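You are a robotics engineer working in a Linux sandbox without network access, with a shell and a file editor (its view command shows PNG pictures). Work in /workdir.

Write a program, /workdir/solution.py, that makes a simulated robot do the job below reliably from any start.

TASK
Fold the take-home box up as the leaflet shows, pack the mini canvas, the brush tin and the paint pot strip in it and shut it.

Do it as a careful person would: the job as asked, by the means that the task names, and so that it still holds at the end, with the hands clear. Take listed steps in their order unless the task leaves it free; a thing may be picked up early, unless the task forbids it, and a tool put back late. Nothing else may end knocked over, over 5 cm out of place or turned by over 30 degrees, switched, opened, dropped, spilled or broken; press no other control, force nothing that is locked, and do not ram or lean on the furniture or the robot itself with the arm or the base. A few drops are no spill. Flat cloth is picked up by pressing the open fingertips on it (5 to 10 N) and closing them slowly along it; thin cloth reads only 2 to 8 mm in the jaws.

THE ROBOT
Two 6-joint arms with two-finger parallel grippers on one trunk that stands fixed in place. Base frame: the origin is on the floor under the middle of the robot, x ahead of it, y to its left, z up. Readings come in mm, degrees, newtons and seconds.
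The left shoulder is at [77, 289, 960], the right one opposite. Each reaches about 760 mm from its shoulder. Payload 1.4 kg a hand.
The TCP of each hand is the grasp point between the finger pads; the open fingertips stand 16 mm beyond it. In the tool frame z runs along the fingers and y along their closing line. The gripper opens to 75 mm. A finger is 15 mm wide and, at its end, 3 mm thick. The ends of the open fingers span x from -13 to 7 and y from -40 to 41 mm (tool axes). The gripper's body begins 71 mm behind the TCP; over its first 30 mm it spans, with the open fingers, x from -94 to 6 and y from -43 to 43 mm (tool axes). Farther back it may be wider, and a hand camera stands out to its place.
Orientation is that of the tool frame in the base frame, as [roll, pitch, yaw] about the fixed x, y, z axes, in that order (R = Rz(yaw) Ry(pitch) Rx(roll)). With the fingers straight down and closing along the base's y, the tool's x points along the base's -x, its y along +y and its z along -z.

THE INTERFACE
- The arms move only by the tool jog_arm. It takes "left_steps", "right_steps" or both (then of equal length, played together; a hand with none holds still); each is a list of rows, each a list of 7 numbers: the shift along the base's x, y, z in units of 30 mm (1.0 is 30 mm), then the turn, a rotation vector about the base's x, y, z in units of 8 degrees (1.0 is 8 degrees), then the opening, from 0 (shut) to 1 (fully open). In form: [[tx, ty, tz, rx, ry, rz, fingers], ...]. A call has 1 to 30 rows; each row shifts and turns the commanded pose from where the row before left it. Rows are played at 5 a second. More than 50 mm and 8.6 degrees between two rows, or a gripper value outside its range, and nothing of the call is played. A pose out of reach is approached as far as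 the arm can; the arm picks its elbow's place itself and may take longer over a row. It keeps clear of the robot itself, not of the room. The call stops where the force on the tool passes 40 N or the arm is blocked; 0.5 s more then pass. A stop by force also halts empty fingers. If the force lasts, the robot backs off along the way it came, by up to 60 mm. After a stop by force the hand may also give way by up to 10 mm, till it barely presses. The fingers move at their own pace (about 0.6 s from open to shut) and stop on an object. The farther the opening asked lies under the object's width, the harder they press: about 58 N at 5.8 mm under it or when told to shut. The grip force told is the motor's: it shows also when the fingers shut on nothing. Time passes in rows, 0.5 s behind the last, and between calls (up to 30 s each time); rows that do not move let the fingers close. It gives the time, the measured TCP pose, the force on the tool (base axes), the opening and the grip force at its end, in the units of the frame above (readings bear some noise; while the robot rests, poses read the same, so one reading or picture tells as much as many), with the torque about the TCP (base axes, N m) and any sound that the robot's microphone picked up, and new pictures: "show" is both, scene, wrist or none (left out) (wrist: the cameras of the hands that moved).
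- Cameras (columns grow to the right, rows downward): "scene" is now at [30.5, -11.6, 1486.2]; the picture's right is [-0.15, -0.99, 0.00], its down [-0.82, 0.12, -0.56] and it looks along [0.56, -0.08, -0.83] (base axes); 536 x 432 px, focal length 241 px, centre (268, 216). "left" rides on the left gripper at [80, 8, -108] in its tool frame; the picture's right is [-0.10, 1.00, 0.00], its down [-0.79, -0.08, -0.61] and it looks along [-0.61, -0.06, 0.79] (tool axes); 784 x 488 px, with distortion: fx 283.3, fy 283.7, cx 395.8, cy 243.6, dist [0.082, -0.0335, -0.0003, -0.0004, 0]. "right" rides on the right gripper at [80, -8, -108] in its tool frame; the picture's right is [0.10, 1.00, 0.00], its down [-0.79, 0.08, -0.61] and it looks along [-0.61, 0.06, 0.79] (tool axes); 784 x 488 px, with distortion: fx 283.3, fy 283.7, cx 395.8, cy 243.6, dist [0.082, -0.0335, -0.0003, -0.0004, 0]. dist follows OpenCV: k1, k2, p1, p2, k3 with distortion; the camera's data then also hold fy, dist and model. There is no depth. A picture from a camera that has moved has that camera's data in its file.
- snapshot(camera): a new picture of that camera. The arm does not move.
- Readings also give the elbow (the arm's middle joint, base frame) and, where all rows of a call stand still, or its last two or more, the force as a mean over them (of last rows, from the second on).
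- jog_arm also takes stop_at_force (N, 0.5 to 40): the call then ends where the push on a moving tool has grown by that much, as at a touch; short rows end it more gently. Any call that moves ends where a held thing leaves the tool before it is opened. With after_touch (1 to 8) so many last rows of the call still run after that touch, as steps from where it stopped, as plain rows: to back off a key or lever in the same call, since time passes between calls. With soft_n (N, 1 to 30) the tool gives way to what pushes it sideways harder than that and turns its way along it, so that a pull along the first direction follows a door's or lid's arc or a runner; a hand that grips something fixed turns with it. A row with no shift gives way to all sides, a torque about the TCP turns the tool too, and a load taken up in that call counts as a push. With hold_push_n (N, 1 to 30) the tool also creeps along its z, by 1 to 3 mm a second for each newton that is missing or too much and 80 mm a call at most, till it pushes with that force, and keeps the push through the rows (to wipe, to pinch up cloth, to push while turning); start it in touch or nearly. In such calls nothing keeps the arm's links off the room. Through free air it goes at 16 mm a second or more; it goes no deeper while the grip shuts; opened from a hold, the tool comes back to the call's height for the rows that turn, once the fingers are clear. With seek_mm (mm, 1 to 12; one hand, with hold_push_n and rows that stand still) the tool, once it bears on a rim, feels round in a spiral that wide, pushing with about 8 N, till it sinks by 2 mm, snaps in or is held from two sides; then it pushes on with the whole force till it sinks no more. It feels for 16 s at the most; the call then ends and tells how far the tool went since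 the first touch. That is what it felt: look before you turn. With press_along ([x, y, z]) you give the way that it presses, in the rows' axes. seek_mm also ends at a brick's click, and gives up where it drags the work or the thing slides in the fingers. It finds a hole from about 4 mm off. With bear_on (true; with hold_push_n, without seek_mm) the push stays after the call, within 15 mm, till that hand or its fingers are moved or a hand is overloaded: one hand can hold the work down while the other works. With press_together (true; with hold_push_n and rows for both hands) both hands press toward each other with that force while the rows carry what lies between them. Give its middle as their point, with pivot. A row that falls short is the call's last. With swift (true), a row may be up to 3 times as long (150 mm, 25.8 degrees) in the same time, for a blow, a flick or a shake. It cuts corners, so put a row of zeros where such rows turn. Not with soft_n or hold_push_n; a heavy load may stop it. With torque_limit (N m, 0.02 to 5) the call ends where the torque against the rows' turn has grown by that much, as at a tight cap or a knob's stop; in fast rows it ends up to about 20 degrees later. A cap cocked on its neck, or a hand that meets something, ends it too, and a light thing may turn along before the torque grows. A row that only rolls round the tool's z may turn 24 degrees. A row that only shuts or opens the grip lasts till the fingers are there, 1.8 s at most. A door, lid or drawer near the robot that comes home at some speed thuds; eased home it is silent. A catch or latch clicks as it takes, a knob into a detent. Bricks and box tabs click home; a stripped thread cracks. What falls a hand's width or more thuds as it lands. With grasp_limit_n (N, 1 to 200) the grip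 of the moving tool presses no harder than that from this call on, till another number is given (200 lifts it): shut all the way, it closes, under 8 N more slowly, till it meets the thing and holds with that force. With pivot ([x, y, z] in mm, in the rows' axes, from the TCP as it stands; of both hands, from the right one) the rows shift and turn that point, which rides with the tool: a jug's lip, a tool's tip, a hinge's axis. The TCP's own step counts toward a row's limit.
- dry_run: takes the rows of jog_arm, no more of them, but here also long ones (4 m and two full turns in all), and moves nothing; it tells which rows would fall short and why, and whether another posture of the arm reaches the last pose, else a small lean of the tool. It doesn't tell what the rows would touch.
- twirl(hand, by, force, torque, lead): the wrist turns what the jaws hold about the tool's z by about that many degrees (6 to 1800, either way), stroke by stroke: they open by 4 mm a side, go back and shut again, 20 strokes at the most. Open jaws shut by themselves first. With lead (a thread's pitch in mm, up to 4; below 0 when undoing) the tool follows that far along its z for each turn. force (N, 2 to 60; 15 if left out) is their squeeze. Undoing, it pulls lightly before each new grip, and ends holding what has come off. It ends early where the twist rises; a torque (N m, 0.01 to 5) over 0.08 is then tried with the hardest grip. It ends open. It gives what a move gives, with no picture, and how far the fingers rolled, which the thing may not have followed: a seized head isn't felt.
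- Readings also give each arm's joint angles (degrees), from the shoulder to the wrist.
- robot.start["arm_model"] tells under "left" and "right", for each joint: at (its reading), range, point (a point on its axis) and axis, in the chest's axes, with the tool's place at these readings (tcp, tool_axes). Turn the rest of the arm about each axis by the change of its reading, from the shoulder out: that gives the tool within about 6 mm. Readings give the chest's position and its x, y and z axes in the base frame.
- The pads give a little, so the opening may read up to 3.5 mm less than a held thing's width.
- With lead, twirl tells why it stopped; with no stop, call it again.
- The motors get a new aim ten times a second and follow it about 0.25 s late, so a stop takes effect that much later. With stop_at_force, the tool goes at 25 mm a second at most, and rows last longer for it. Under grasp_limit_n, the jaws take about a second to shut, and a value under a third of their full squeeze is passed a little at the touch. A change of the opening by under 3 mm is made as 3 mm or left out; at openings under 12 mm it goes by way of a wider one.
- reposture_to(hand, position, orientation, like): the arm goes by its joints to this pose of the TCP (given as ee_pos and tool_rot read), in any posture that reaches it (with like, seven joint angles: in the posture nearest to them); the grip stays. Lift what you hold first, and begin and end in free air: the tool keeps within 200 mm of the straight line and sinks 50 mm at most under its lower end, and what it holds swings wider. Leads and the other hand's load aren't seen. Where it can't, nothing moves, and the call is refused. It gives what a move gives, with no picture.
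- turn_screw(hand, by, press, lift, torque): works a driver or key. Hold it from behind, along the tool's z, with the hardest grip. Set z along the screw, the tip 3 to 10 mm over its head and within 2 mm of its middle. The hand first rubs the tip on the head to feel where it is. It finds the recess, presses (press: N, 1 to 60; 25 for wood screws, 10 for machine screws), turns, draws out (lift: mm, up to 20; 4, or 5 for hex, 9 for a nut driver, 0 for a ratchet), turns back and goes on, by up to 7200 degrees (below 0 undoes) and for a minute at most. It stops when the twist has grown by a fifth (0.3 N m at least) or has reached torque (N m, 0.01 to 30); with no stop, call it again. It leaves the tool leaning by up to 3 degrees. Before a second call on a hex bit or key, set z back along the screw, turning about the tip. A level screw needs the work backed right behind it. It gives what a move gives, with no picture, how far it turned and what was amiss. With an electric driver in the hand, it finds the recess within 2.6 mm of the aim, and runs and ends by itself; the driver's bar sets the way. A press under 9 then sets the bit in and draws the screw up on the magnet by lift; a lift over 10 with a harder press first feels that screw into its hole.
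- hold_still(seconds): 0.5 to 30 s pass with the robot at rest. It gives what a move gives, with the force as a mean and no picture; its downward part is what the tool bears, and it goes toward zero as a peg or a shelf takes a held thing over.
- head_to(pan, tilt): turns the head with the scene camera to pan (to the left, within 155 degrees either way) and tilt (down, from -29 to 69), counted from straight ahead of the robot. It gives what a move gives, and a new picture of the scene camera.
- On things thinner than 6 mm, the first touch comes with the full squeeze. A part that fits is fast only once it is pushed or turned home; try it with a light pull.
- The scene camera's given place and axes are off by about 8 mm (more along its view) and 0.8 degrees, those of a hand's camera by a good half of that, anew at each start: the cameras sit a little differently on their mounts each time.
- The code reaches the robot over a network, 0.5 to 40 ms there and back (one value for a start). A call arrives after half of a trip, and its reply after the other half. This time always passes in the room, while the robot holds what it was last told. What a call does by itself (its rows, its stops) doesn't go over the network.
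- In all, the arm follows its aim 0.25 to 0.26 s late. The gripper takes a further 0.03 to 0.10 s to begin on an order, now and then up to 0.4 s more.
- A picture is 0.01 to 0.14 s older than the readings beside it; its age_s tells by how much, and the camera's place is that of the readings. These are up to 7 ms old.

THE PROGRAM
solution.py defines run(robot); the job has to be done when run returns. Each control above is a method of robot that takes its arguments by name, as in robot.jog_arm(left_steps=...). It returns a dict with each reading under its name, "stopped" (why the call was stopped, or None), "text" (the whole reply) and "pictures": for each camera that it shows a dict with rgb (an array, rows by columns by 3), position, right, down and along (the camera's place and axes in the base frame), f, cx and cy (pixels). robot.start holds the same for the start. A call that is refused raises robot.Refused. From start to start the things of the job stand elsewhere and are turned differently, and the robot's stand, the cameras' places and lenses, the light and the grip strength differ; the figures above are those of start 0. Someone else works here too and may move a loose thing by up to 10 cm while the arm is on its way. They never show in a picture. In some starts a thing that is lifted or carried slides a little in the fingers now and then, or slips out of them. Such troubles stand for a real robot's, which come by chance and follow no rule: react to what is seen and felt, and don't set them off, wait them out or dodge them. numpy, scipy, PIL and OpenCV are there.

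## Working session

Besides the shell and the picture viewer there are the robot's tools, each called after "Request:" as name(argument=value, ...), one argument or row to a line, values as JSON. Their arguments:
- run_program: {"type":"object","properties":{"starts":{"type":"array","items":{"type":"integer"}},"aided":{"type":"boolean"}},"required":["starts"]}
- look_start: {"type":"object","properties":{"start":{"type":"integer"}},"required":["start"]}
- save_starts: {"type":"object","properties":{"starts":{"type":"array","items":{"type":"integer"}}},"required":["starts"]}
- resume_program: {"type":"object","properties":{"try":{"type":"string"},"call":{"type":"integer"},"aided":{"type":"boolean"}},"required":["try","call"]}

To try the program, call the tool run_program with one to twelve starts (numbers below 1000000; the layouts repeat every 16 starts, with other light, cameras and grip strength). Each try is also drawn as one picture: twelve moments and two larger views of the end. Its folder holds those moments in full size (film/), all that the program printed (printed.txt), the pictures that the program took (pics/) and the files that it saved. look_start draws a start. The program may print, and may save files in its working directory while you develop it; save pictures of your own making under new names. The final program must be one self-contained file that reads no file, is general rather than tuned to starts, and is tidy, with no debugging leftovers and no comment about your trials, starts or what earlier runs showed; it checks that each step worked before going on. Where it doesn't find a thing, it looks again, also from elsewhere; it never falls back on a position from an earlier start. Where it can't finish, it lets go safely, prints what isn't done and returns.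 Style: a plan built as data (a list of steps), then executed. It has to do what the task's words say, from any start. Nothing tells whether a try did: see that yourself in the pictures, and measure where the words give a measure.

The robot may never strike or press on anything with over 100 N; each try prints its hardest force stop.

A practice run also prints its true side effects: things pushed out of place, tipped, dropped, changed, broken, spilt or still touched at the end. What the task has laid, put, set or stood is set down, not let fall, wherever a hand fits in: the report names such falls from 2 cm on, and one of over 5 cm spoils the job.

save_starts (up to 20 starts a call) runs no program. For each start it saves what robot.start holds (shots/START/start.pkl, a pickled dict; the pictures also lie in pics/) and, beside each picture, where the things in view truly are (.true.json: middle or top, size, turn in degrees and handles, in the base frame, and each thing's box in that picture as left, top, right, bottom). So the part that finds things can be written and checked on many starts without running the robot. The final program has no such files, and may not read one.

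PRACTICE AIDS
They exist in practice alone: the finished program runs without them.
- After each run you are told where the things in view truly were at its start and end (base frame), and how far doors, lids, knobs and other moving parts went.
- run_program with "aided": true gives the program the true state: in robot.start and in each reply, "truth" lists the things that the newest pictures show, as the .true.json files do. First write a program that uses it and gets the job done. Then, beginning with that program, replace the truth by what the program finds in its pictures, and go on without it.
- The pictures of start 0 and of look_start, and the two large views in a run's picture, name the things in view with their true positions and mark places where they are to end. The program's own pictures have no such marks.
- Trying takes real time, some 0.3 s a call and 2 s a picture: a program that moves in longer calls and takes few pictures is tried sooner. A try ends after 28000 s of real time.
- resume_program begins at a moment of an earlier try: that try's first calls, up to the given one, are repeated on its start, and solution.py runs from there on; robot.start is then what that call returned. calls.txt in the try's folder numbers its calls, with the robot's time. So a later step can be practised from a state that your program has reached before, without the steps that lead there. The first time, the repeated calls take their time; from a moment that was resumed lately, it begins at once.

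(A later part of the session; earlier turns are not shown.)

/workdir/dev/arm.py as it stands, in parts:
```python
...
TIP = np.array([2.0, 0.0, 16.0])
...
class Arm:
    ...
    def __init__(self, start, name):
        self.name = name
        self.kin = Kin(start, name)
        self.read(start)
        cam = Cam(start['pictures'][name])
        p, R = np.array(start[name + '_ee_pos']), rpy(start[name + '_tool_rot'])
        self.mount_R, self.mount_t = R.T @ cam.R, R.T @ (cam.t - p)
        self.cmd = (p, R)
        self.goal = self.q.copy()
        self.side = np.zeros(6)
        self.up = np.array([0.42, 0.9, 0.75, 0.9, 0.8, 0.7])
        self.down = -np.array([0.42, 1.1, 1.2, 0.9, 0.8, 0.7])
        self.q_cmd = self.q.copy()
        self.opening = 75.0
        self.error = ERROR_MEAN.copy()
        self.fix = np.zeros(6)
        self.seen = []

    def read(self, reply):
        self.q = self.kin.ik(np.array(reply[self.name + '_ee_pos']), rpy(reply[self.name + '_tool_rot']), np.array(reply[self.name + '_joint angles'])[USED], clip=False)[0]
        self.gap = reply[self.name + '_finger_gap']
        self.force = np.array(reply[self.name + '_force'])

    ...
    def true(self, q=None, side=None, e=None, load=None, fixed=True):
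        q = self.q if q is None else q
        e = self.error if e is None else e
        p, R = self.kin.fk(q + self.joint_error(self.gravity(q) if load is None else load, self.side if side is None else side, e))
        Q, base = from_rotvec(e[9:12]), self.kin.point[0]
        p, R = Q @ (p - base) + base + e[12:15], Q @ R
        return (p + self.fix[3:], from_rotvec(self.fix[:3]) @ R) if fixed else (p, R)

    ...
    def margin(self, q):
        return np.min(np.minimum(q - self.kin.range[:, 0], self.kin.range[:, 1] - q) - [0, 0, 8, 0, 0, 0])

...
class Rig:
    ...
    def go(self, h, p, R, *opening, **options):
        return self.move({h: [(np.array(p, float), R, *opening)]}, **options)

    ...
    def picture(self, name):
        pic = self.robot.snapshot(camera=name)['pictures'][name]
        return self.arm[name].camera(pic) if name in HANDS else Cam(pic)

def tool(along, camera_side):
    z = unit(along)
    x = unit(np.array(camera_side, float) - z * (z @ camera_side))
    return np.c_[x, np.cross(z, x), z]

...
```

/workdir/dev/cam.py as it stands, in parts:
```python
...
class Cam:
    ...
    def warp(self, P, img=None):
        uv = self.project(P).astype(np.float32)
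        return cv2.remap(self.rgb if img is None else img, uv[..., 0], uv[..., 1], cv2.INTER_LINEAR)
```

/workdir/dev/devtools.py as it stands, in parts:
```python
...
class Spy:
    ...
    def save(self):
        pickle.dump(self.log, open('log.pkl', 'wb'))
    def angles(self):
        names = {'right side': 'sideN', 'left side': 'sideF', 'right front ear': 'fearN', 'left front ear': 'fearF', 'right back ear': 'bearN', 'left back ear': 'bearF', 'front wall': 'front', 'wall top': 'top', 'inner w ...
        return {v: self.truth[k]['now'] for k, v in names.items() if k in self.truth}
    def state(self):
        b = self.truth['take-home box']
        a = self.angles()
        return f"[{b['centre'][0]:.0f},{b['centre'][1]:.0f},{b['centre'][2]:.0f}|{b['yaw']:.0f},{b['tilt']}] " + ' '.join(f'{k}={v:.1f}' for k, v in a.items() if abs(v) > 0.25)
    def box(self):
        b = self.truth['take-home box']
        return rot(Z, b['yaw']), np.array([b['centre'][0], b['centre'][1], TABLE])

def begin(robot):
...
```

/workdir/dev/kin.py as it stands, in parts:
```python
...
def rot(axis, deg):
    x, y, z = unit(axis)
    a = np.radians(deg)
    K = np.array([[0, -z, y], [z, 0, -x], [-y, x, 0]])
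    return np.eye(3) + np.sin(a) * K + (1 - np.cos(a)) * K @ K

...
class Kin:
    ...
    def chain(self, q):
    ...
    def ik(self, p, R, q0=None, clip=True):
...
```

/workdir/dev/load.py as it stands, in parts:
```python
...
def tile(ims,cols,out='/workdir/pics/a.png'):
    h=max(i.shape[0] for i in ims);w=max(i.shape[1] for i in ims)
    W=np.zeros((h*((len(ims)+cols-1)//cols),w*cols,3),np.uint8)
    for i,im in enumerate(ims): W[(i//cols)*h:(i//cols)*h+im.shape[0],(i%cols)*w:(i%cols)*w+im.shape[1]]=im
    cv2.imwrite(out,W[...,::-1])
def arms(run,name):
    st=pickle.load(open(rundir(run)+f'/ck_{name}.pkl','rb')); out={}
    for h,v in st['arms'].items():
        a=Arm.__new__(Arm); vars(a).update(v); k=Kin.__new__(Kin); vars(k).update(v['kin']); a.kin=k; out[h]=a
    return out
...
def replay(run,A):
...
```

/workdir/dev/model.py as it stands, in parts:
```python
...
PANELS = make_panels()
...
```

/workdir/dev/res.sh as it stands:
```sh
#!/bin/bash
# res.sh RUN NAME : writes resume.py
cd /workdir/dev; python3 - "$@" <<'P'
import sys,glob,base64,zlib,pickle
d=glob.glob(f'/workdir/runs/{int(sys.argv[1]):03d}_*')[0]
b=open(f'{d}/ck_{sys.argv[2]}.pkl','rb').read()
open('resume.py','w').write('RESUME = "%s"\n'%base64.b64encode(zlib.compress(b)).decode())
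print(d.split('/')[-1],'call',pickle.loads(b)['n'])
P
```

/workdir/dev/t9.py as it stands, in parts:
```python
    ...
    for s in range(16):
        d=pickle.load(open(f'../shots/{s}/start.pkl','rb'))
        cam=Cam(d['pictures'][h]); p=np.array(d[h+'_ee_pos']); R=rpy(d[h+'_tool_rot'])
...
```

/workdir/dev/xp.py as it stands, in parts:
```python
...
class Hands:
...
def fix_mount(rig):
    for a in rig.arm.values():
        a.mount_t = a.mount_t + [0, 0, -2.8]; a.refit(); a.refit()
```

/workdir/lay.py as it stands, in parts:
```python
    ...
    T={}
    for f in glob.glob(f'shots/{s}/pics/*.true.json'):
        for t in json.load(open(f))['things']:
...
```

Request:
resume_program(
  try="017_start3",
  call=38,
  aided=true,
)

```text
start 3: the program ran to its end; ended at 153 s after 33 calls; force stops 0; side effects: none; picture: runs/019_start3/film.png
truly, at the start (base frame, mm): take-home box middle [417.0, -124.0, 731.0], turned 177.0 degrees; mini canvas middle [399.0, 162.0, 738.0], turned -160.0 degrees; take-home box inside top [417.0, -126.0, 733.0], turned 177.0 degrees; brush tin middle [417.0, 246.0, 738.0], turned 3.0 degrees; paint pot strip middle [281.0, 88.0, 739.0], turned -134.0 degrees; take-home box inner wall middle [427.0, 54.0, 731.0], turned to -0.0 degrees (shut 90.0, open 0.0); take-home box right side middle [304.0, -118.0, 731.0], turned to 0.0 degrees (shut 90.0, open 0.0); take-home box wall top middle [425.0, 24.0, 731.0], turned to -0.0 degrees (shut 90.0, open 0.0); take-home box right front ear middle [311.0, 0.0, 731.0], turned to -0.0 degrees (shut 90.0, open 0.0); take-home box front wall middle [423.0, -6.0, 731.0], turned to -0.0 degrees (shut 90.0, open 0.0); take-home box right back ear middle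 [298.0, -235.0, 731.0], turned to 0.0 degrees (shut 90.0, open 0.0); take-home box back wall middle [411.0, -242.0, 731.0], turned to -0.0 degrees (shut 90.0, open 0.0); take-home box left front ear middle [536.0, -12.0, 731.0], turned to -0.0 degrees (shut 90.0, open 0.0); take-home box left side middle [530.0, -130.0, 731.0], turned to 0.0 degrees (shut 90.0, open 0.0); box leaflet middle [657.0, 44.0, 863.0], turned -90.0 degrees; take-home box right lid wing middle [302.0, -353.0, 731.0], turned to 0.0 degrees (shut 90.0, open 0.0)
truly, at the end (base frame, mm): take-home box middle [409.0, -120.0, 731.0], turned 178.0 degrees; mini canvas middle [399.0, 162.0, 738.0], turned -160.0 degrees; take-home box inside top [409.0, -122.0, 733.0], turned 178.0 degrees; brush tin middle [417.0, 246.0, 738.0], turned 3.0 degrees; paint pot strip middle [281.0, 88.0, 739.0], turned -134.0 degrees; take-home box right side middle [297.0, -116.0, 740.0], turned to 17.8 degrees (shut 90.0, open 0.0); take-home box right front ear middle [302.0, 1.0, 740.0], turned to -0.0 degrees (shut 90.0, open 0.0); take-home box right back ear middle [293.0, -234.0, 740.0], turned to 0.0 degrees (shut 90.0, open 0.0); take-home box front wall middle [413.0, -2.0, 732.0], turned to 0.1 degrees (shut 90.0, open 0.0); take-home box back wall middle [405.0, -239.0, 731.0], turned to -0.0 degrees (shut 90.0, open 0.0); take-home box wall top middle [414.0, 28.0, 732.0], turned to -0.0 degrees (shut 90.0, open 0.0); take-home box left side middle [522.0, -125.0, 731.0], turned to -0.0 degrees (shut 90.0, open 0.0); take-home box inner wall middle [415.0, 57.0, 732.0], turned to -0.0 degrees (shut 90.0, open 0.0); take-home box left front ear middle [526.0, -7.0, 732.0], turned to 0.3 degrees (shut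 90.0, open 0.0); take-home box left back ear middle [518.0, -242.0, 732.0], turned to 0.0 degrees (shut 90.0, open 0.0); take-home box right lid wing middle [298.0, -351.0, 732.0], turned to 0.0 degrees (shut 90.0, open 0.0)
truly, parts that move: take-home box inner wall turns from 90 (shut) to 0 (open) degrees: -0 at the start, -0 to -0 on the way, -0 at the end; take-home box right side turns from 90 (shut) to 0 (open) degrees: 0 at the start, 0 to 54 on the way, 17.8 at the end; take-home box wall top turns from 90 (shut) to 0 (open) degrees: -0 at the start, -0 to -0 on the way, -0 at the end; take-home box right front ear turns from 90 (shut) to 0 (open) degrees: -0 at the start, -0 to -0 on the way, -0 at the end; take-home box front wall turns from 90 (shut) to 0 (open) degrees: -0 at the start, -0 to 0.5 on the way, 0.1 at the end; take-home box right back ear turns from 90 (shut) to 0 (open) degrees: 0 at the start, 0 to 0 on the way, 0 at the end; take-home box back wall turns from 90 (shut) to 0 (open) degrees: -0 at the start, -0 to 0.1 on the way, -0 at the end; take-home box left front ear turns from 90 (shut) to 0 (open) degrees: -0 at the start, -0 to 0.3 on the way, 0.3 at the end
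0.1,69.2 e=0,-1,-0/0,1,1 F=-2,-2,-1 g=30.0/0 [409,-120,731|178,0] sideN=17.8 fearF=0.3
CKPT g90 55
   ! 56  ["right hand out of reach, approached as far as the arm can: row 4 (row 4: the arm would meet the robot's body; short by 4.0 mm and 2.0 degrees)"]
   ! 57  ["right hand out of reach, approached as far as the arm can: row 1 (row 1: the arm would meet the robot's body; short by 11.0 mm and 5.0 degrees)"]
57 in r 131.0,2.7,54.3 e=0,0,0/0,0,0 F=-1,1,1 g=30.0/0 [409,-120,731|178,0] sideN=17.8 fearF=0.3
   ! 58  ["right hand out of reach, approached as far as the arm can: row 1 (row 1: the arm would meet the robot's body; short by 11.0 mm and 4.0 degrees)"]
58 grip r 131.0,1.8,53.5 e=0,0,0/0,0,0 F=-1,0,1 g=15.0/0 [409,-120,731|178,0] sideN=17.8 fearF=0.3
   ! 59  ["right hand out of reach, approached as far as the arm can: row 1 (row 1: the arm would meet the robot's body; short by 16.0 mm and 2.0 degrees)"]
59 bent r 130.6,1.7,53.7 e=0,0,0/0,0,0 F=0,-1,3 g=0.0/38 [409,-120,731|178,0] sideN=17.8 fearF=0.3
    [409,-120,731|178,0] sideN=17.8 fearF=0.3
61 open r 88.9,4.6,18.8 e=3,4,-3/1,1,1 F=-3,-1,-2 g=30.0/0 [409,-120,731|178,0] sideN=17.8 fearF=0.3
62 out r 93.4,3.6,75.1 e=1,3,-1/1,1,1 F=-2,-1,0 g=30.0/0 [409,-120,731|178,0] sideN=17.8 fearF=0.3
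CKPT g110 62
   ! 63  ["right hand out of reach, approached as far as the arm can: row 7 (row 7: the arm would meet the robot's body; short by 4.0 mm and 3.0 degrees)"]
   ! 64  ["right hand out of reach, approached as far as the arm can: row 1 (row 1: the arm would meet the robot's body; short by 9.0 mm and 4.0 degrees)"]
64 in r 131.9,5.7,49.8 e=0,0,0/0,0,0 F=-1,0,3 g=30.0/0 [409,-120,731|178,0] sideN=17.8 fearF=0.3
   ! 65  ["right hand out of reach, approached as far as the arm can: row 1 (row 1: the arm would meet the robot's body; short by 12.0 mm and 5.0 degrees)"]
65 grip r 132.0,5.9,49.6 e=0,0,0/0,0,0 F=-1,1,1 g=15.0/0 [409,-120,731|178,0] sideN=17.8 fearF=0.3
   ! 66  ["right hand out of reach, approached as far as the arm can: row 1 (row 1: the arm would meet the robot's body; short by 16.0 mm and 1.0 degrees)"]
66 bent r 132.6,6.6,48.5 e=0,0,0/0,0,0 F=-1,2,1 g=0.0/39 [409,-120,731|178,0] sideN=17.8 fearF=0.3
    [409,-120,731|178,0] sideN=17.8 fearF=0.3
68 open r 80.6,1.4,20.7 e=1,1,0/0,1,1 F=-2,-2,-0 g=30.0/0 [409,-120,731|178,0] sideN=17.8 fearF=0.3
69 out r 69.3,0.6,74.3 e=0,0,-0/0,1,1 F=0,1,-1 g=30.0/0 [409,-120,731|178,0] sideN=17.8 fearF=0.3
CKPT g128 69
[409,-120,731|178,0] sideN=17.8 fearF=0.3
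```

```bash
cd /workdir && head -22 runs/019*/printed.txt | cut -c1-190
```

```text
39 open r 115.3,-0.9,28.4 e=-0,-1,0/-0,-1,-1 F=-4,-1,1 g=74.5/0 [419,-123,731|177,0] sideN=14.5 fearF=0.3 front=0.5
41 back r 115.2,-0.2,8.2 e=-1,-0,0/-0,0,-0 F=-2,-1,-2 g=74.7/0 [419,-123,731|177,0] sideN=14.5 fearF=0.3 front=0.5
42 press r 118.4,1.2,2.6 e=2,1,-0/0,-0,-0 F=0,1,12 g=74.7/0 [419,-123,731|177,0] sideN=14.5 fearF=0.3 front=0.5
43 close r 111.1,0.9,2.4 e=4,1,-0/1,-1,-0 F=3,0,11 g=59.4/0 [417,-123,731|177,0] sideN=14.5 fearF=0.3 front=0.3
44 close r 113.9,0.9,2.4 e=9,1,-0/1,-2,0 F=5,-1,19 g=48.7/19 [418,-123,731|177,0] sideN=16.0 fearF=0.3
45 tilt r 109.4,-0.6,10.3 e=0,-1,-2/0,-0,0 F=6,0,19 g=48.6/18 [418,-123,731|177,0] sideN=34.8 fearF=0.3
46 tilt r 102.5,-1.2,16.1 e=-2,-1,-4/-0,0,0 F=6,0,19 g=47.9/18 [418,-123,731|177,0] sideN=54.0 fearF=0.3
47 open r 114.7,-0.7,28.3 e=0,-1,1/-0,-0,-0 F=-4,-1,0 g=74.8/0 [418,-123,731|177,0] sideN=23.1 fearF=0.3
48 off r 120.9,-0.8,85.3 e=0,-1,2/-0,-0,0 F=-3,-1,-0 g=74.9/0 [418,-123,731|177,0] sideN=23.1 fearF=0.3
   ! 49  ["right hand out of reach, approached as far as the arm can: row 12 (row 12: the arm would meet the robot's body; short by 5.0 mm and 6.0 degrees)"]
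   ! 50  ["right hand out of reach, approached as far as the arm can: row 1 (row 1: the arm would meet the robot's body; short by 10.0 mm and 4.0 degrees)"]
50 in r 142.9,1.0,48.9 e=0,0,0/0,0,0 F=-1,0,1 g=30.3/0 [418,-123,731|177,0] sideN=23.1 fearF=0.3
   ! 51  ["right hand out of reach, approached as far as the arm can: row 1 (row 1: the arm would meet the robot's body; short by 11.0 mm and 4.0 degrees)"]
51 grip r 142.9,0.7,48.3 e=0,0,0/0,0,0 F=-1,1,2 g=15.3/0 [418,-123,731|177,0] sideN=23.1 fearF=0.3
   ! 52  ["right hand out of reach, approached as far as the arm can: row 1 (row 1: the arm would meet the robot's body; short by 15.0 mm and 2.0 degrees)"]
52 bent r 142.9,0.9,48.3 e=0,0,0/0,0,0 F=-0,0,0 g=0.0/35 [418,-123,731|177,0] sideN=23.1 fearF=0.3
    [418,-123,731|177,0] sideN=23.1 fearF=0.3
54 open r 85.5,2.6,18.8 e=2,1,-1/1,1,0 F=-2,-1,-1 g=30.0/0 [409,-120,731|178,0] sideN=17.8 fearF=0.3
55 out r 109.1,-0.1,69.2 e=0,-1,-0/0,1,1 F=-2,-2,-1 g=30.0/0 [409,-120,731|178,0] sideN=17.8 fearF=0.3
CKPT g90 55
   ! 56  ["right hand out of reach, approached as far as the arm can: row 4 (row 4: the arm would meet the robot's body; short by 4.0 mm and 2.0 degrees)"]
   ! 57  ["right hand out of reach, approached as far as the arm can: row 1 (row 1: the arm would meet the robot's body; short by 11.0 mm and 5.0 degrees)"]
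```

View /workdir/runs/019_start3/film.png

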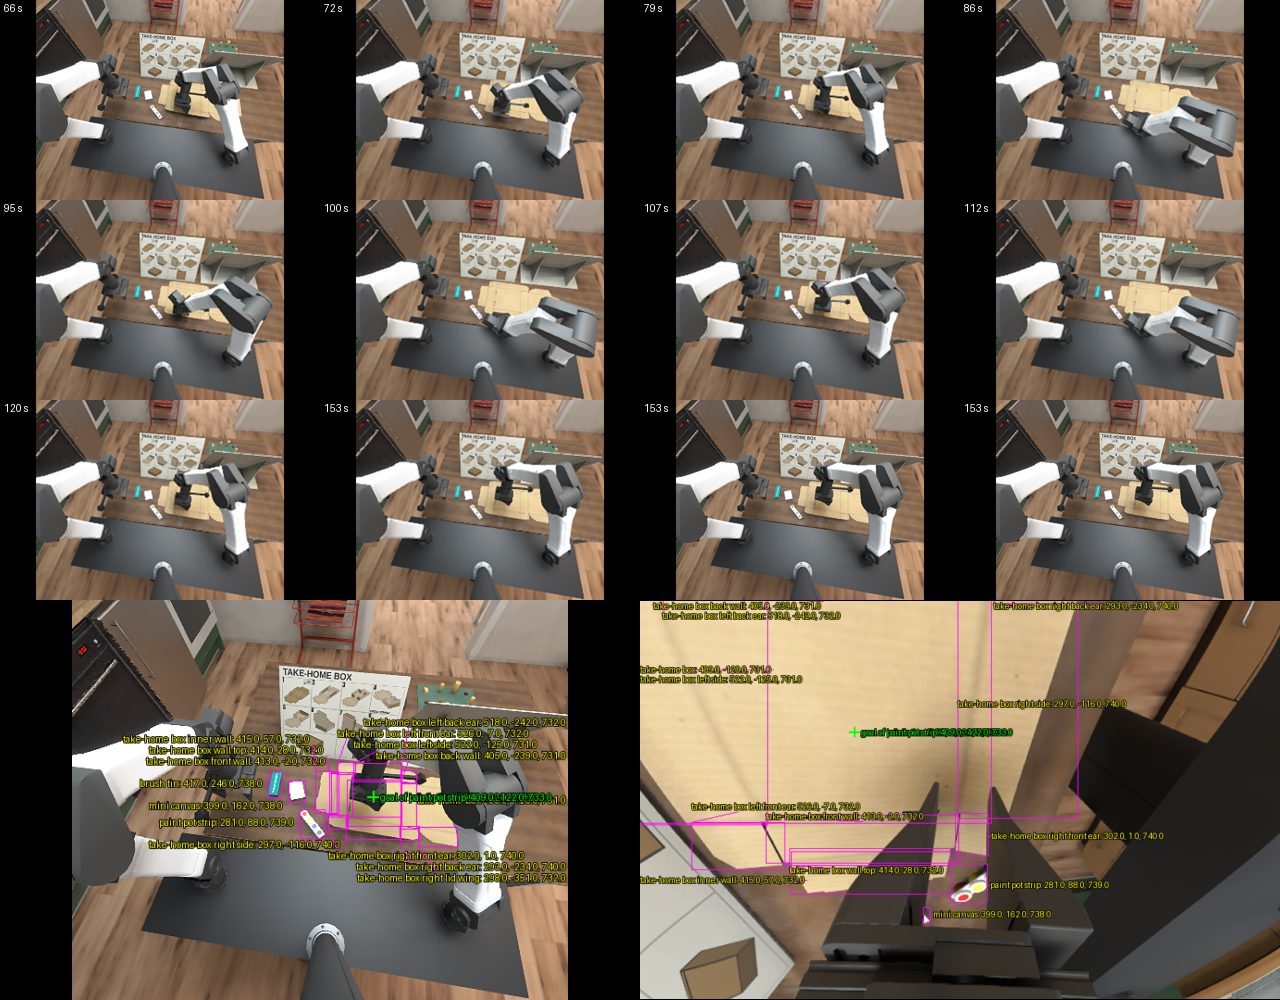

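```bash
cd /workdir/dev && cat > e7.py <<'E'
def run(robot):
    spy, rig = begin(robot)
    try:
        fix_mount(rig)
        rig.picture('scene')
        Rb, tb = spy.box()
        H = Hands(rig, Rb, tb)
        hinge, out, cam = (112, 88.2), np.array([0, 1., 0]), [1, 0, 0]
        ax = np.cross(out, Z)
        R0 = tool([0, 0, -1], cam)
        def at(x, z, th, g, op=None, N=0, T=0, S=0):
            tip = np.array([*hinge, z]) + x * out
            return (tip + rot(ax, th) @ out * g / 2, rot(ax, th) @ R0, op, [(tip, -N * Z - S * out)], ax * T)
        def stroke(tilt, hold):
            H.Rb, H.tb = spy.box()
            th = spy.angles()['bearN']
            t0 = -2 if th < 5 else 0
            g1 = 58.3 * np.cos(np.radians(th)) if th < 44 else 3
            H.go('right', [at(-7, 70, t0, 75, 75), at(-7, 10, t0, 75)], settle=1)
            H.go('right', [at(-7, 2.8, t0, 75, 75, 8, -150)], speed=5)
            H.go('right', [at(-7 + 6 * s, 2.8, t0, 75 + (g1 - 75) * s, 75 + (g1 - 3 - 75) * s, 10, -150) for s in np.linspace(0, 1, 5 if th < 44 else 12)[1:]], 'close')
            g = rig.arm['right'].gap
            H.go('right', [at(-1, 2.8 + 3 * np.sin(np.radians(t)), t, g, None, 12, 130, 2) for t in np.linspace(0, tilt, 7)[1:]], 'tilt', speed=10)
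            if hold: rig.robot.hold_still(seconds=hold)
            H.go('right', [at(-1, 5, tilt, 75, 75, 3), at(-1, 5, tilt, 75, 75, 3), at(-1, 5, 0, 75, 75)], 'open', speed=15)
        stroke(58, 0)
        stroke(58 - spy.angles()['bearN'], 20)
        stroke(58, 0)
        stroke(20, 0)
        stroke(20, 20)
        stroke(40, 0)
        stroke(56, 0)
        rig.robot.hold_still(seconds=30); print(spy.state())
    finally:
        spy.save()
E
./res.sh 8 cal; ./mk.sh kin.py cam.py model.py fit0.py arm.py devtools.py xp.py resume.py e7.py
```

```text
008_start3 call 24
```

Request:
resume_program(
  try="008_start3",
  call=24,
  aided=true,
)

```text
start 3: the program ran to its end; ended at 205 s after 43 calls; force stops 0; side effects: none; picture: runs/020_start3/film.png
truly, at the start (base frame, mm): take-home box middle [417.0, -124.0, 731.0], turned 177.0 degrees; mini canvas middle [399.0, 162.0, 738.0], turned -160.0 degrees; take-home box inside top [417.0, -126.0, 733.0], turned 177.0 degrees; brush tin middle [417.0, 246.0, 738.0], turned 3.0 degrees; paint pot strip middle [281.0, 88.0, 739.0], turned -134.0 degrees; take-home box inner wall middle [427.0, 54.0, 731.0], turned to -0.0 degrees (shut 90.0, open 0.0); take-home box right side middle [304.0, -118.0, 731.0], turned to 0.0 degrees (shut 90.0, open 0.0); take-home box wall top middle [425.0, 24.0, 731.0], turned to -0.0 degrees (shut 90.0, open 0.0); take-home box right front ear middle [311.0, 0.0, 731.0], turned to -0.0 degrees (shut 90.0, open 0.0); take-home box front wall middle [423.0, -6.0, 731.0], turned to -0.0 degrees (shut 90.0, open 0.0); take-home box right back ear middle [298.0, -235.0, 731.0], turned to 0.0 degrees (shut 90.0, open 0.0); take-home box back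 wall middle [411.0, -242.0, 731.0], turned to -0.0 degrees (shut 90.0, open 0.0); take-home box left front ear middle [536.0, -12.0, 731.0], turned to -0.0 degrees (shut 90.0, open 0.0); take-home box left side middle [530.0, -130.0, 731.0], turned to 0.0 degrees (shut 90.0, open 0.0); box leaflet middle [657.0, 44.0, 863.0], turned -90.0 degrees; take-home box right lid wing middle [302.0, -353.0, 731.0], turned to 0.0 degrees (shut 90.0, open 0.0)
truly, at the end (base frame, mm): take-home box middle [408.0, -126.0, 731.0], turned -178.0 degrees; mini canvas middle [399.0, 162.0, 738.0], turned -160.0 degrees; take-home box inside top [408.0, -128.0, 733.0], turned -178.0 degrees; brush tin middle [417.0, 246.0, 738.0], turned 3.0 degrees; paint pot strip middle [281.0, 88.0, 739.0], turned -134.0 degrees; take-home box right back ear middle [299.0, -230.0, 759.0], turned to 67.3 degrees (shut 90.0, open 0.0); take-home box back wall middle [412.0, -244.0, 731.0], turned to 0.0 degrees (shut 90.0, open 0.0); take-home box right lid wing middle [314.0, -365.0, 732.0], turned to 0.1 degrees (shut 90.0, open 0.0); take-home box right side middle [295.0, -130.0, 732.0], turned to 0.0 degrees (shut 90.0, open 0.0); take-home box lid middle [416.0, -357.0, 731.0], turned to -0.0 degrees (shut 90.0, open 0.0); take-home box left back ear middle [525.0, -239.0, 732.0], turned to 0.1 degrees (shut 90.0, open 0.0); take-home box lid flap middle [420.0, -466.0, 732.0], turned to 0.0 degrees (shut 90.0, open 0.0); take-home box right front ear middle [290.0, -13.0, 732.0], turned to 0.6 degrees (shut 90.0, open 0.0); take-home box left side middle [521.0, -122.0, 732.0], turned to 0.0 degrees (shut 90.0, open 0.0); take-home box front wall middle [403.0, -8.0, 732.0], turned to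 0.0 degrees (shut 90.0, open 0.0); take-home box wall top middle [402.0, 22.0, 732.0], turned to 0.1 degrees (shut 90.0, open 0.0)
truly, parts that move: take-home box inner wall turns from 90 (shut) to 0 (open) degrees: -0 at the start, -0 to -0 on the way, -0 at the end; take-home box right side turns from 90 (shut) to 0 (open) degrees: 0 at the start, -0.2 to 1.7 on the way, 0 at the end; take-home box wall top turns from 90 (shut) to 0 (open) degrees: -0 at the start, -0 to 0.1 on the way, 0.1 at the end; take-home box right front ear turns from 90 (shut) to 0 (open) degrees: -0 at the start, -0 to 0.6 on the way, 0.6 at the end; take-home box front wall turns from 90 (shut) to 0 (open) degrees: -0 at the start, -0 to 0.5 on the way, 0 at the end; take-home box right back ear turns from 90 (shut) to 0 (open) degrees: 0 at the start, 0 to 131.1 on the way, 67.3 at the end; take-home box back wall turns from 90 (shut) to 0 (open) degrees: -0 at the start, -0 to 0.2 on the way, 0 at the end; take-home box left front ear turns from 90 (shut) to 0 (open) degrees: -0 at the start, -0 to -0 on the way, -0 at the end
29 close r 110.3,119.8,1.0 e=-2,3,-1/1,0,0 F=2,4,9 g=56.6/5 [417,-124,732|177,0] bearN=1.1
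30 tilt r 108.1,101.6,25.5 e=-4,-1,-4/-1,1,0 F=0,5,12 g=55.0/7 [417,-123,732|177,0] bearN=60.8
31 open r 113.0,128.8,5.8 e=1,3,1/1,-0,-0 F=-3,-2,-2 g=75.0/0 [417,-123,732|177,0] bearN=25.9
35 close r 110.0,112.1,1.4 e=-2,1,-1/-0,0,0 F=1,3,9 g=49.2/0 [417,-125,732|177,0] bearN=35.8
36 tilt r 108.4,105.4,15.0 e=-3,-0,-2/-0,1,0 F=1,4,11 g=48.7/0 [417,-125,732|177,0] bearN=67.8
38 open r 110.5,125.8,6.5 e=-2,2,1/1,-0,-0 F=-2,-1,-2 g=74.6/0 [417,-124,732|177,0] bearN=38.3
41 close r 112.0,107.4,1.6 e=-1,2,-1/-0,0,-0 F=2,2,9 g=42.8/0 [416,-127,732|178,0] bearN=45.6
42 tilt r 109.2,92.9,19.1 e=-3,-0,-4/-1,1,0 F=2,5,12 g=42.0/0 [416,-127,732|178,0] bearN=101.0
43 open r 112.4,123.9,5.7 e=-1,3,1/1,-0,-0 F=-2,0,-1 g=75.0/0 [416,-126,731|178,0] bearN=48.4
47 close r 109.9,88.3,2.0 e=-2,6,-1/1,0,-0 F=2,4,9 g=2.1/50 [416,-133,731|178,0] bearN=90.6
48 tilt r 109.8,85.3,2.1 e=-4,1,-2/-1,0,0 F=1,6,12 g=2.1/50 [416,-128,731|179,0] fearN=0.5 bearN=107.5 front=0.5
49 open r 110.5,125.3,6.6 e=-3,2,2/1,0,-0 F=-2,-1,-1 g=75.0/0 [415,-126,731|179,0] fearN=0.5 bearN=50.9 front=0.3
53 close r 109.9,88.3,1.8 e=-1,6,-1/1,0,-0 F=-0,4,9 g=2.1/50 [414,-133,732|179,0] fearN=0.5 bearN=90.5
54 tilt r 110.2,86.3,2.2 e=-3,-1,-2/-1,0,0 F=2,6,11 g=2.2/50 [415,-125,731|180,0] fearN=0.6 bearN=107.2 front=0.5
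56 open r 110.8,125.7,6.9 e=-2,2,2/1,0,-0 F=-1,-1,-0 g=74.6/0 [414,-125,731|-180,0] fearN=0.6 bearN=60.5 front=0.3
59 close r 111.8,86.9,2.0 e=-2,7,-1/1,0,0 F=0,4,10 g=2.1/50 [414,-132,732|-179,0] fearN=0.6 bearN=90.7
60 tilt r 108.8,85.7,2.3 e=-7,-14,-2/-6,0,-1 F=3,8,17 g=2.6/51 [418,-112,732|180,0] sideN=0.6 fearN=0.5 bearN=120.6 front=0.4
61 open r 113.3,125.6,7.5 e=-2,3,3/1,0,-1 F=-1,-1,-1 g=75.0/0 [413,-123,732|-178,0] fearN=0.5 bearN=58.7 front=0.4
64 close r 109.9,87.5,2.1 e=-2,7,-1/1,0,0 F=2,4,8 g=2.1/50 [412,-129,732|-177,0] fearN=0.5 bearN=90.1
65 tilt r 106.1,86.3,2.1 e=-6,-27,-2/-10,-1,-4 F=2,6,22 g=3.5/50 [417,-101,732|179,0] sideN=1.7 fearN=0.5 bearN=131.1 front=0.4
66 open r 105.7,124.9,6.4 e=-1,3,1/1,0,-1 F=-2,0,-1 g=74.7/0 [408,-126,731|-178,0] fearN=0.6 bearN=67.3
[408,-126,731|-178,0] fearN=0.6 bearN=67.3
```

```bash
cd /workdir/dev && python3 - <<'E'
s=open('e7.py').read()
a=s.index("            if hold:")
s=s[:a]+"""            for i in range(0, hold, 30): rig.robot.hold_still(seconds=min(30, hold - i))
            print('  held', hold, spy.state())
            H.go('right', [at(-1, 2.8 + 3 * np.sin(np.radians(t)), t, g, None, 10, 50, 0) for t in np.linspace(tilt, 12 if th > 5 else 35, 5)[1:]], speed=10)
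            H.go('right', [at(-1, 5, 5, gg, gg, 3) for gg in (g + 5, g + 10, 75, 75)] + [at(-1, 5, 0, 75, 75)], 'open', speed=15)
        stroke(58, 0)
        for hold in (0, 5, 30, 90, 180):
            stroke(70 - spy.angles()['bearN'] - 8, hold)
        for i in range(3):
            rig.robot.hold_still(seconds=30); print(spy.state())
    finally:
        spy.save()
"""
s=s.replace("else 12)[1:]], 'close')","else 12)[1:]])").replace("if th < 44","if th < 60").replace("'tilt', speed=10","speed=10")
open('e7.py','w').write(s)
E
./mk.sh kin.py cam.py model.py fit0.py arm.py devtools.py xp.py resume.py e7.py
```

```text
(no output)
```

Request:
resume_program(
  try="008_start3",
  call=24,
  aided=true,
)

```text
start 3: the program ran to its end; ended at 518 s after 53 calls; force stops 1, the hardest at 40 N; side effects: none; picture: runs/021_start3/film.png
truly, at the start (base frame, mm): take-home box middle [417.0, -124.0, 731.0], turned 177.0 degrees; mini canvas middle [399.0, 162.0, 738.0], turned -160.0 degrees; take-home box inside top [417.0, -126.0, 733.0], turned 177.0 degrees; brush tin middle [417.0, 246.0, 738.0], turned 3.0 degrees; paint pot strip middle [281.0, 88.0, 739.0], turned -134.0 degrees; take-home box inner wall middle [427.0, 54.0, 731.0], turned to -0.0 degrees (shut 90.0, open 0.0); take-home box right side middle [304.0, -118.0, 731.0], turned to 0.0 degrees (shut 90.0, open 0.0); take-home box wall top middle [425.0, 24.0, 731.0], turned to -0.0 degrees (shut 90.0, open 0.0); take-home box right front ear middle [311.0, 0.0, 731.0], turned to -0.0 degrees (shut 90.0, open 0.0); take-home box front wall middle [423.0, -6.0, 731.0], turned to -0.0 degrees (shut 90.0, open 0.0); take-home box right back ear middle [298.0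, -235.0, 731.0], turned to 0.0 degrees (shut 90.0, open 0.0); take-home box back wall middle [411.0, -242.0, 731.0], turned to -0.0 degrees (shut 90.0, open 0.0); take-home box left front ear middle [536.0, -12.0, 731.0], turned to -0.0 degrees (shut 90.0, open 0.0); take-home box left side middle [530.0, -130.0, 731.0], turned to 0.0 degrees (shut 90.0, open 0.0); box leaflet middle [657.0, 44.0, 863.0], turned -90.0 degrees; take-home box right lid wing middle [302.0, -353.0, 731.0], turned to 0.0 degrees (shut 90.0, open 0.0)
truly, at the end (base frame, mm): take-home box middle [416.0, -126.0, 732.0], turned 179.0 degrees; mini canvas middle [399.0, 162.0, 738.0], turned -160.0 degrees; take-home box inside top [416.0, -128.0, 733.0], turned 179.0 degrees; brush tin middle [417.0, 246.0, 738.0], turned 3.0 degrees; paint pot strip middle [281.0, 88.0, 739.0], turned -134.0 degrees; take-home box right back ear middle [302.0, -236.0, 750.0], turned to 40.1 degrees (shut 90.0, open 0.0); take-home box back wall middle [415.0, -244.0, 732.0], turned to -0.0 degrees (shut 90.0, open 0.0); take-home box right lid wing middle [311.0, -360.0, 732.0], turned to 0.0 degrees (shut 90.0, open 0.0); take-home box right side middle [302.0, -125.0, 732.0], turned to -0.0 degrees (shut 90.0, open 0.0); take-home box lid middle [414.0, -357.0, 732.0], turned to 0.0 degrees (shut 90.0, open 0.0); take-home box left back ear middle [528.0, -245.0, 732.0], turned to 0.0 degrees (shut 90.0, open 0.0); take-home box lid flap middle [413.0, -466.0, 732.0], turned to -0.0 degrees (shut 90.0, open 0.0); take-home box right front ear middle [304.0, -8.0, 732.0], turned to 0.0 degrees (shut 90.0, open 0.0); take-home box left side middle [529.0, -127.0, 732.0], turned to -0.0 degrees (shut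 90.0, open 0.0); take-home box front wall middle [417.0, -8.0, 732.0], turned to 0.0 degrees (shut 90.0, open 0.0); take-home box wall top middle [417.0, 22.0, 732.0], turned to -0.0 degrees (shut 90.0, open 0.0)
truly, parts that move: take-home box inner wall turns from 90 (shut) to 0 (open) degrees: -0 at the start, -0 to -0 on the way, -0 at the end; take-home box right side turns from 90 (shut) to 0 (open) degrees: 0 at the start, -0.1 to 0 on the way, -0 at the end; take-home box wall top turns from 90 (shut) to 0 (open) degrees: -0 at the start, -0 to -0 on the way, -0 at the end; take-home box right front ear turns from 90 (shut) to 0 (open) degrees: -0 at the start, -0 to -0 on the way, 0 at the end; take-home box front wall turns from 90 (shut) to 0 (open) degrees: -0 at the start, -0 to -0 on the way, 0 at the end; take-home box right back ear turns from 90 (shut) to 0 (open) degrees: 0 at the start, 0 to 72.7 on the way, 40.1 at the end; take-home box back wall turns from 90 (shut) to 0 (open) degrees: -0 at the start, -0 to 0.1 on the way, -0 at the end; take-home box left front ear turns from 90 (shut) to 0 (open) degrees: -0 at the start, -0 to -0 on the way, -0 at the end
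   ! 28 stopped in row 2 (right hand): the force on the tool passed its limit at 40 N (the reading []
  held 0 [417,-123,732|177,0] bearN=60.9
32 open r 112.2,128.8,5.9 e=0,3,1/1,0,-0 F=-2,-0,-2 g=75.0/0 [417,-123,731|177,0] bearN=22.5
  held 0 [417,-123,731|177,0] bearN=67.9
39 open r 109.8,128.4,5.4 e=-2,2,0/1,-0,-0 F=-1,-0,-3 g=75.0/0 [417,-122,731|177,0] bearN=31.5
  held 5 [416,-125,732|178,0] bearN=72.0
46 open r 113.5,124.0,5.7 e=-1,2,1/1,0,-0 F=-2,-1,-1 g=74.9/0 [417,-123,731|178,0] bearN=39.9
  held 30 [416,-126,732|178,0] bearN=70.4
53 open r 109.4,124.1,5.3 e=-2,1,0/1,0,-0 F=-2,-0,-1 g=75.0/0 [416,-125,731|178,0] bearN=39.9
  held 90 [416,-128,732|179,0] bearN=72.7
62 open r 112.8,124.2,5.9 e=-1,2,1/1,0,-0 F=-2,-1,-2 g=74.6/0 [416,-126,731|179,0] bearN=40.8
  held 180 [416,-126,732|179,0] bearN=68.7
74 open r 110.2,125.7,6.1 e=-2,1,1/1,0,-0 F=-2,-2,-1 g=75.0/0 [416,-126,732|179,0] bearN=40.1
[416,-126,732|179,0] bearN=40.1
[416,-126,732|179,0] bearN=40.1
[416,-126,732|179,0] bearN=40.1
```

```bash
cd /workdir && python3 - <<'E'
exec(open('dev/load.py').read())
import json
ims=[]
for s in range(16):
    st=pickle.load(open(f'shots/{s}/start.pkl','rb'))
    cam=Cam(st['pictures']['scene'])
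    sc=3.2
    ys,xs=np.meshgrid(np.arange(450,-750,-sc),np.arange(900,100,-sc))
    im=cam.warp(np.stack([xs,ys,0*xs+730],-1)).copy()
    px=lambda x,y:(int((450-y)/sc),int((900-x)/sc))
    T={}
    for f in glob.glob(f'shots/{s}/pics/*.true.json'):
        for t in json.load(open(f))['things']: T[t['name']]=t
    out=[]
    for n,t in T.items():
        if 'size' in t and 'centre' in t:
            R=rot(Z,t['yaw'])[:2,:2]; c=np.array(t['centre'][:2]); h=np.array(t['size'][:2])/2
            P=[px(*(c+R@(h*k))) for k in ([1,1],[1,-1],[-1,-1],[-1,1])]
            cv2.polylines(im,[np.array(P)],True,(0,255,255),1)
            if n not in('mini canvas','brush tin','paint pot strip'): out.append(f"{n[:6]}({c[0]:.0f},{c[1]:.0f},{t['yaw']:.0f})")
    b=T['take-home box']; R=rot(Z,b['yaw'])[:2,:2]
    for n,p in PANELS.items():
        cv2.polylines(im,[np.array([px(*(R@q+b['centre'][:2])) for q in np.array(p[3])])],True,(255,0,0),1)
    for x in (200,300,400,500,600): cv2.line(im,px(x,450),px(x,400),(255,255,0)); 
    cv2.line(im,px(100,0),px(140,0),(255,255,0))
    cv2.putText(im,str(s),(5,15),0,0.6,(255,255,0),2)
    ims.append(im); print(s,*out)
tile(ims,4)
E
```

```text
0 take-h(492,-295,171)
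1 take-h(472,-267,-175)
2 take-h(540,-190,153)
3 take-h(417,-124,177) box le(657,44,-90)
4 take-h(376,-212,-176) box le(714,-16,-91)
5 take-h(397,-160,-178)
6 take-h(351,-124,152)
7 take-h(386,-205,-168) box le(691,83,-88)
8 take-h(368,-105,-176)
9 take-h(443,-136,-171)
10 take-h(346,-82,-173)
11 take-h(405,-307,-167) box le(689,-43,-83)
12 take-h(424,-148,147) box le(720,69,-86)
13 take-h(389,-109,177)
14 take-h(511,-311,167)
15 take-h(384,-210,-171) box le(716,-14,-90)
```

View /workdir/pics/a.png

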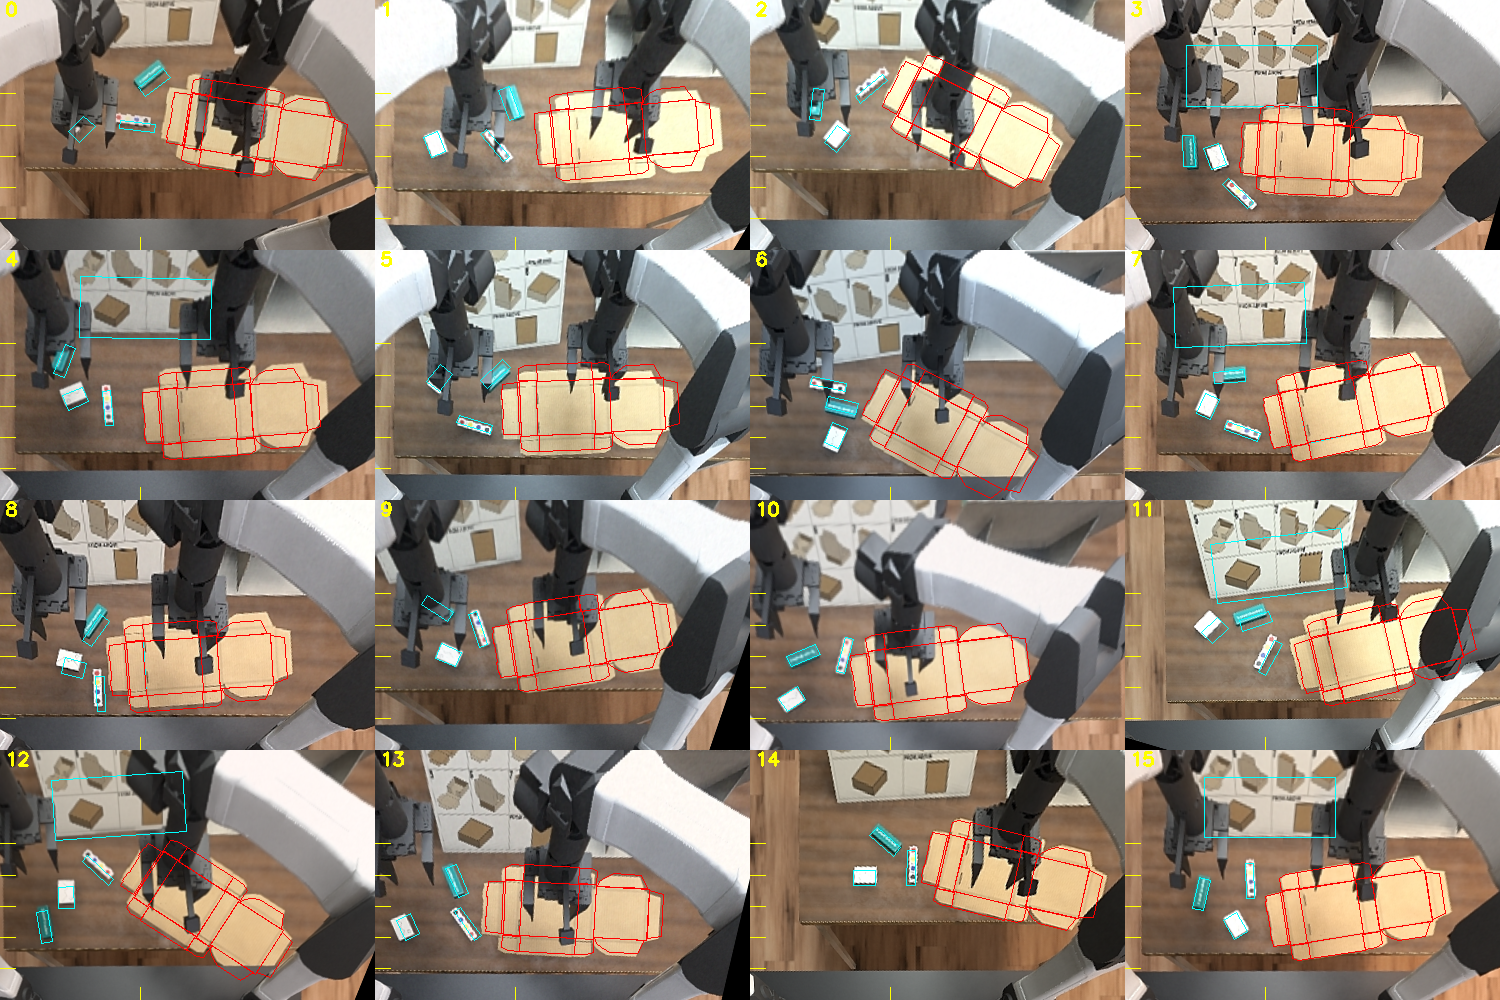

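```bash
cd /workdir && for r in runs/01[2-9]* runs/02*; do echo $r $(stat -c %y $r/solution.py | cut -c12-19) $(stat -c %y $r/log.pkl 2>/dev/null| cut -c12-19) $(stat -c %y $r/film.png | cut -c12-19) $(tail -1 $r/calls.txt); done; stat -c '%y %n' dev/e6.py dev/e7.py solution.py; ls -la --time-style=full-iso runs/021*/ | head; nproc
```

```text
runs/012_start3 09:25:59 09:27:54 00:00:00 38 81.7 s snapshot
runs/013_start3 09:29:35 09:30:16 00:00:00 40 70.4 s jog_arm
runs/014_start3 09:31:12 09:32:37 00:00:00 49 91.9 s jog_arm
runs/015_start3 09:37:27 09:38:11 00:00:00 38 76.5 s hold_still
runs/016_start3 09:38:59 09:39:50 00:00:00 40 78.4 s hold_still
runs/017_start3 09:41:19 09:42:18 00:00:00 41 81.2 s hold_still
runs/018_start3 09:43:14 09:43:54 00:00:00 38 67.3 s jog_arm
runs/019_start3 09:45:03 09:46:58 00:00:00 71 152.5 s snapshot
runs/020_start3 09:48:11 09:53:05 00:00:00 67 204.8 s hold_still
runs/021_start3 09:54:50 10:08:37 00:00:00 77 518.0 s hold_still
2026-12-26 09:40:58.605922963 +0000 dev/e6.py
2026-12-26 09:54:29.646900421 +0000 dev/e7.py
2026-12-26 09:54:29.653642161 +0000 solution.py
total 2420
drwxr-xr-x  4 agent agent    4096 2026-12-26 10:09:04.826915334 +0000 .
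drwxr-xr-x 22 agent agent    4096 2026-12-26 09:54:50.330884103 +0000 ..
-rw-r--r--  1 agent agent    1449 1970-01-01 00:00:00.000000000 +0000 calls.txt
drwxr-xr-x  2 agent agent    4096 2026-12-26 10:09:04.818915334 +0000 film
-rw-r--r--  1 agent agent 1395372 1970-01-01 00:00:00.000000000 +0000 film.png
-rw-r--r--  1 agent agent 1013159 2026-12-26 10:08:37.022914318 +0000 log.pkl
drwxr-xr-x  2 agent agent    4096 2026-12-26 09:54:56.205028268 +0000 pics
-rw-r--r--  1 agent agent    1012 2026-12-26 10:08:37.020831244 +0000 printed.txt
-rw-r--r--  1 agent agent   39437 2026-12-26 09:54:50.333967278 +0000 solution.py
2
```

```bash
cd /workdir && python3 - <<'E'
exec(open('dev/load.py').read())
A=arms(19,'g90')
for d,b,ang in replay(19,A):
    if d['n'] in (49,50,52,56,57,59,63,66):
        p,R,pts,ax=A['right'].kin.chain(A['right'].q); print(d['n'],p,R[:,2],pts[3],pts[4],pts[5])
a=A['right']; k=a.kin
print(k.point,k.axis)
def ok(tip,R,q0):
    p=np.array(tip)-R@TIP
    q,m=k.ik(p,R,q0)
    return m<0.5 and a.margin(q)>3,q
for y in (-300,-150,0):
  for x in (280,320,360,400,440,480,520,560):
    row=[]
    for lean in (-25,0,25):
      res=[]
      for t in range(-70,71,5):   # t>0: pointing away from the robot
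        R=rot(X,lean)@rot(Y,-t)@tool([0,0,-1],[0,-1,0]) if 0 else rot(Y,-t)@rot(X,lean)@tool([0,0,-1],[0,-1,0])
        az=np.degrees(np.arctan2(y+300,x-60))
        g,q=ok([x,y,745],R,np.array([az,50,80,20,90,-60.]))
        if not g: g,q=ok([x,y,745],R,np.array([az,50,80,20,90,60.]))
        if g: res.append(t)
      row.append(f'{min(res)}..{max(res)}' if res else '-')
    print(y,x,row)
E
```

```text
49 [ 262.1 -112.5  787.7] [ 0.65 -0.04 -0.76] [150.36 -79.69 986.16] [172.32 -26.34 925.24] [180.87 -63.09 888.08]
50 [ 262.4 -112.9  787.4] [ 0.66 -0.04 -0.75] [149.72 -80.92 985.25] [171.8  -27.21 924.7 ] [180.59 -63.81 887.47]
52 [ 262.4 -112.8  786.8] [ 0.66 -0.04 -0.75] [149.37 -81.48 984.53] [171.5  -27.55 924.19] [180.39 -64.04 886.86]
56 [ 263.1 -115.4  790.7] [ 0.67 -0.05 -0.74] [148.56 -81.43 986.25] [170.28 -28.01 925.31] [179.47 -65.05 888.61]
57 [ 265.  -114.4  792.4] [ 0.68 -0.05 -0.73] [148.81 -81.25 986.64] [170.8  -27.3  926.27] [180.37 -64.2  889.53]
59 [ 265.4 -113.5  791.7] [ 0.68 -0.04 -0.73] [147.9  -82.63 985.37] [170.11 -27.91 925.79] [180.   -64.4  888.71]
63 [ 261.6 -118.8  786.4] [ 0.64 -0.04 -0.76] [149.93 -85.55 984.91] [172.27 -32.46 923.9 ] [180.25 -69.14 886.56]
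66 [ 263.4 -118.4  786.8] [ 0.66 -0.05 -0.75] [149.64 -85.44 983.46] [172.12 -31.83 922.96] [180.74 -68.52 885.77]
[[  60.  -299.9  919. ]
 [  77.  -289.4  959.9]
 [ 139.6 -251.1 1213.5]
 [ 354.4 -119.5 1227.3]
 [ 388.3  -98.8 1153.4]
 [ 354.5 -119.  1118. ]] [[ 0.    0.    1.  ]
 [-0.52  0.85  0.  ]
 [-0.52  0.85  0.  ]
 [-0.52  0.85  0.  ]
 [-0.85 -0.52 -0.  ]
 [-0.    0.01 -1.  ]]
-300 280 ['-55..70', '-55..15', '-50..15']
-300 320 ['-45..65', '-45..25', '-45..25']
-300 360 ['-40..60', '-40..35', '-35..35']
-300 400 ['-30..65', '-30..50', '-30..50']
-300 440 ['-25..65', '-25..55', '-25..55']
-300 480 ['-20..70', '-20..60', '-20..60']
-300 520 ['-10..70', '-10..65', '-10..65']
-300 560 ['0..70', '-5..70', '-5..70']
-150 280 ['-35..70', '-45..70', '-55..20']
-150 320 ['-30..70', '-40..70', '-50..30']
-150 360 ['-25..70', '-35..65', '-40..40']
-150 400 ['-15..70', '-25..65', '-35..50']
-150 440 ['-10..70', '-20..70', '-30..55']
-150 480 ['0..70', '-15..70', '-20..60']
-150 520 ['5..70', '-5..70', '-15..65']
-150 560 ['15..70', '5..70', '-5..70']
0 280 ['-5..70', '-35..70', '-55..65']
0 320 ['0..70', '-25..70', '-45..65']
0 360 ['10..70', '-20..70', '-40..65']
0 400 ['15..70', '-10..70', '-30..70']
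0 440 ['25..70', '-5..70', '-20..70']
0 480 ['40..70', '5..70', '-10..70']
0 520 ['50..70', '15..70', '-5..70']
0 560 ['60..70', '25..70', '5..70']
```

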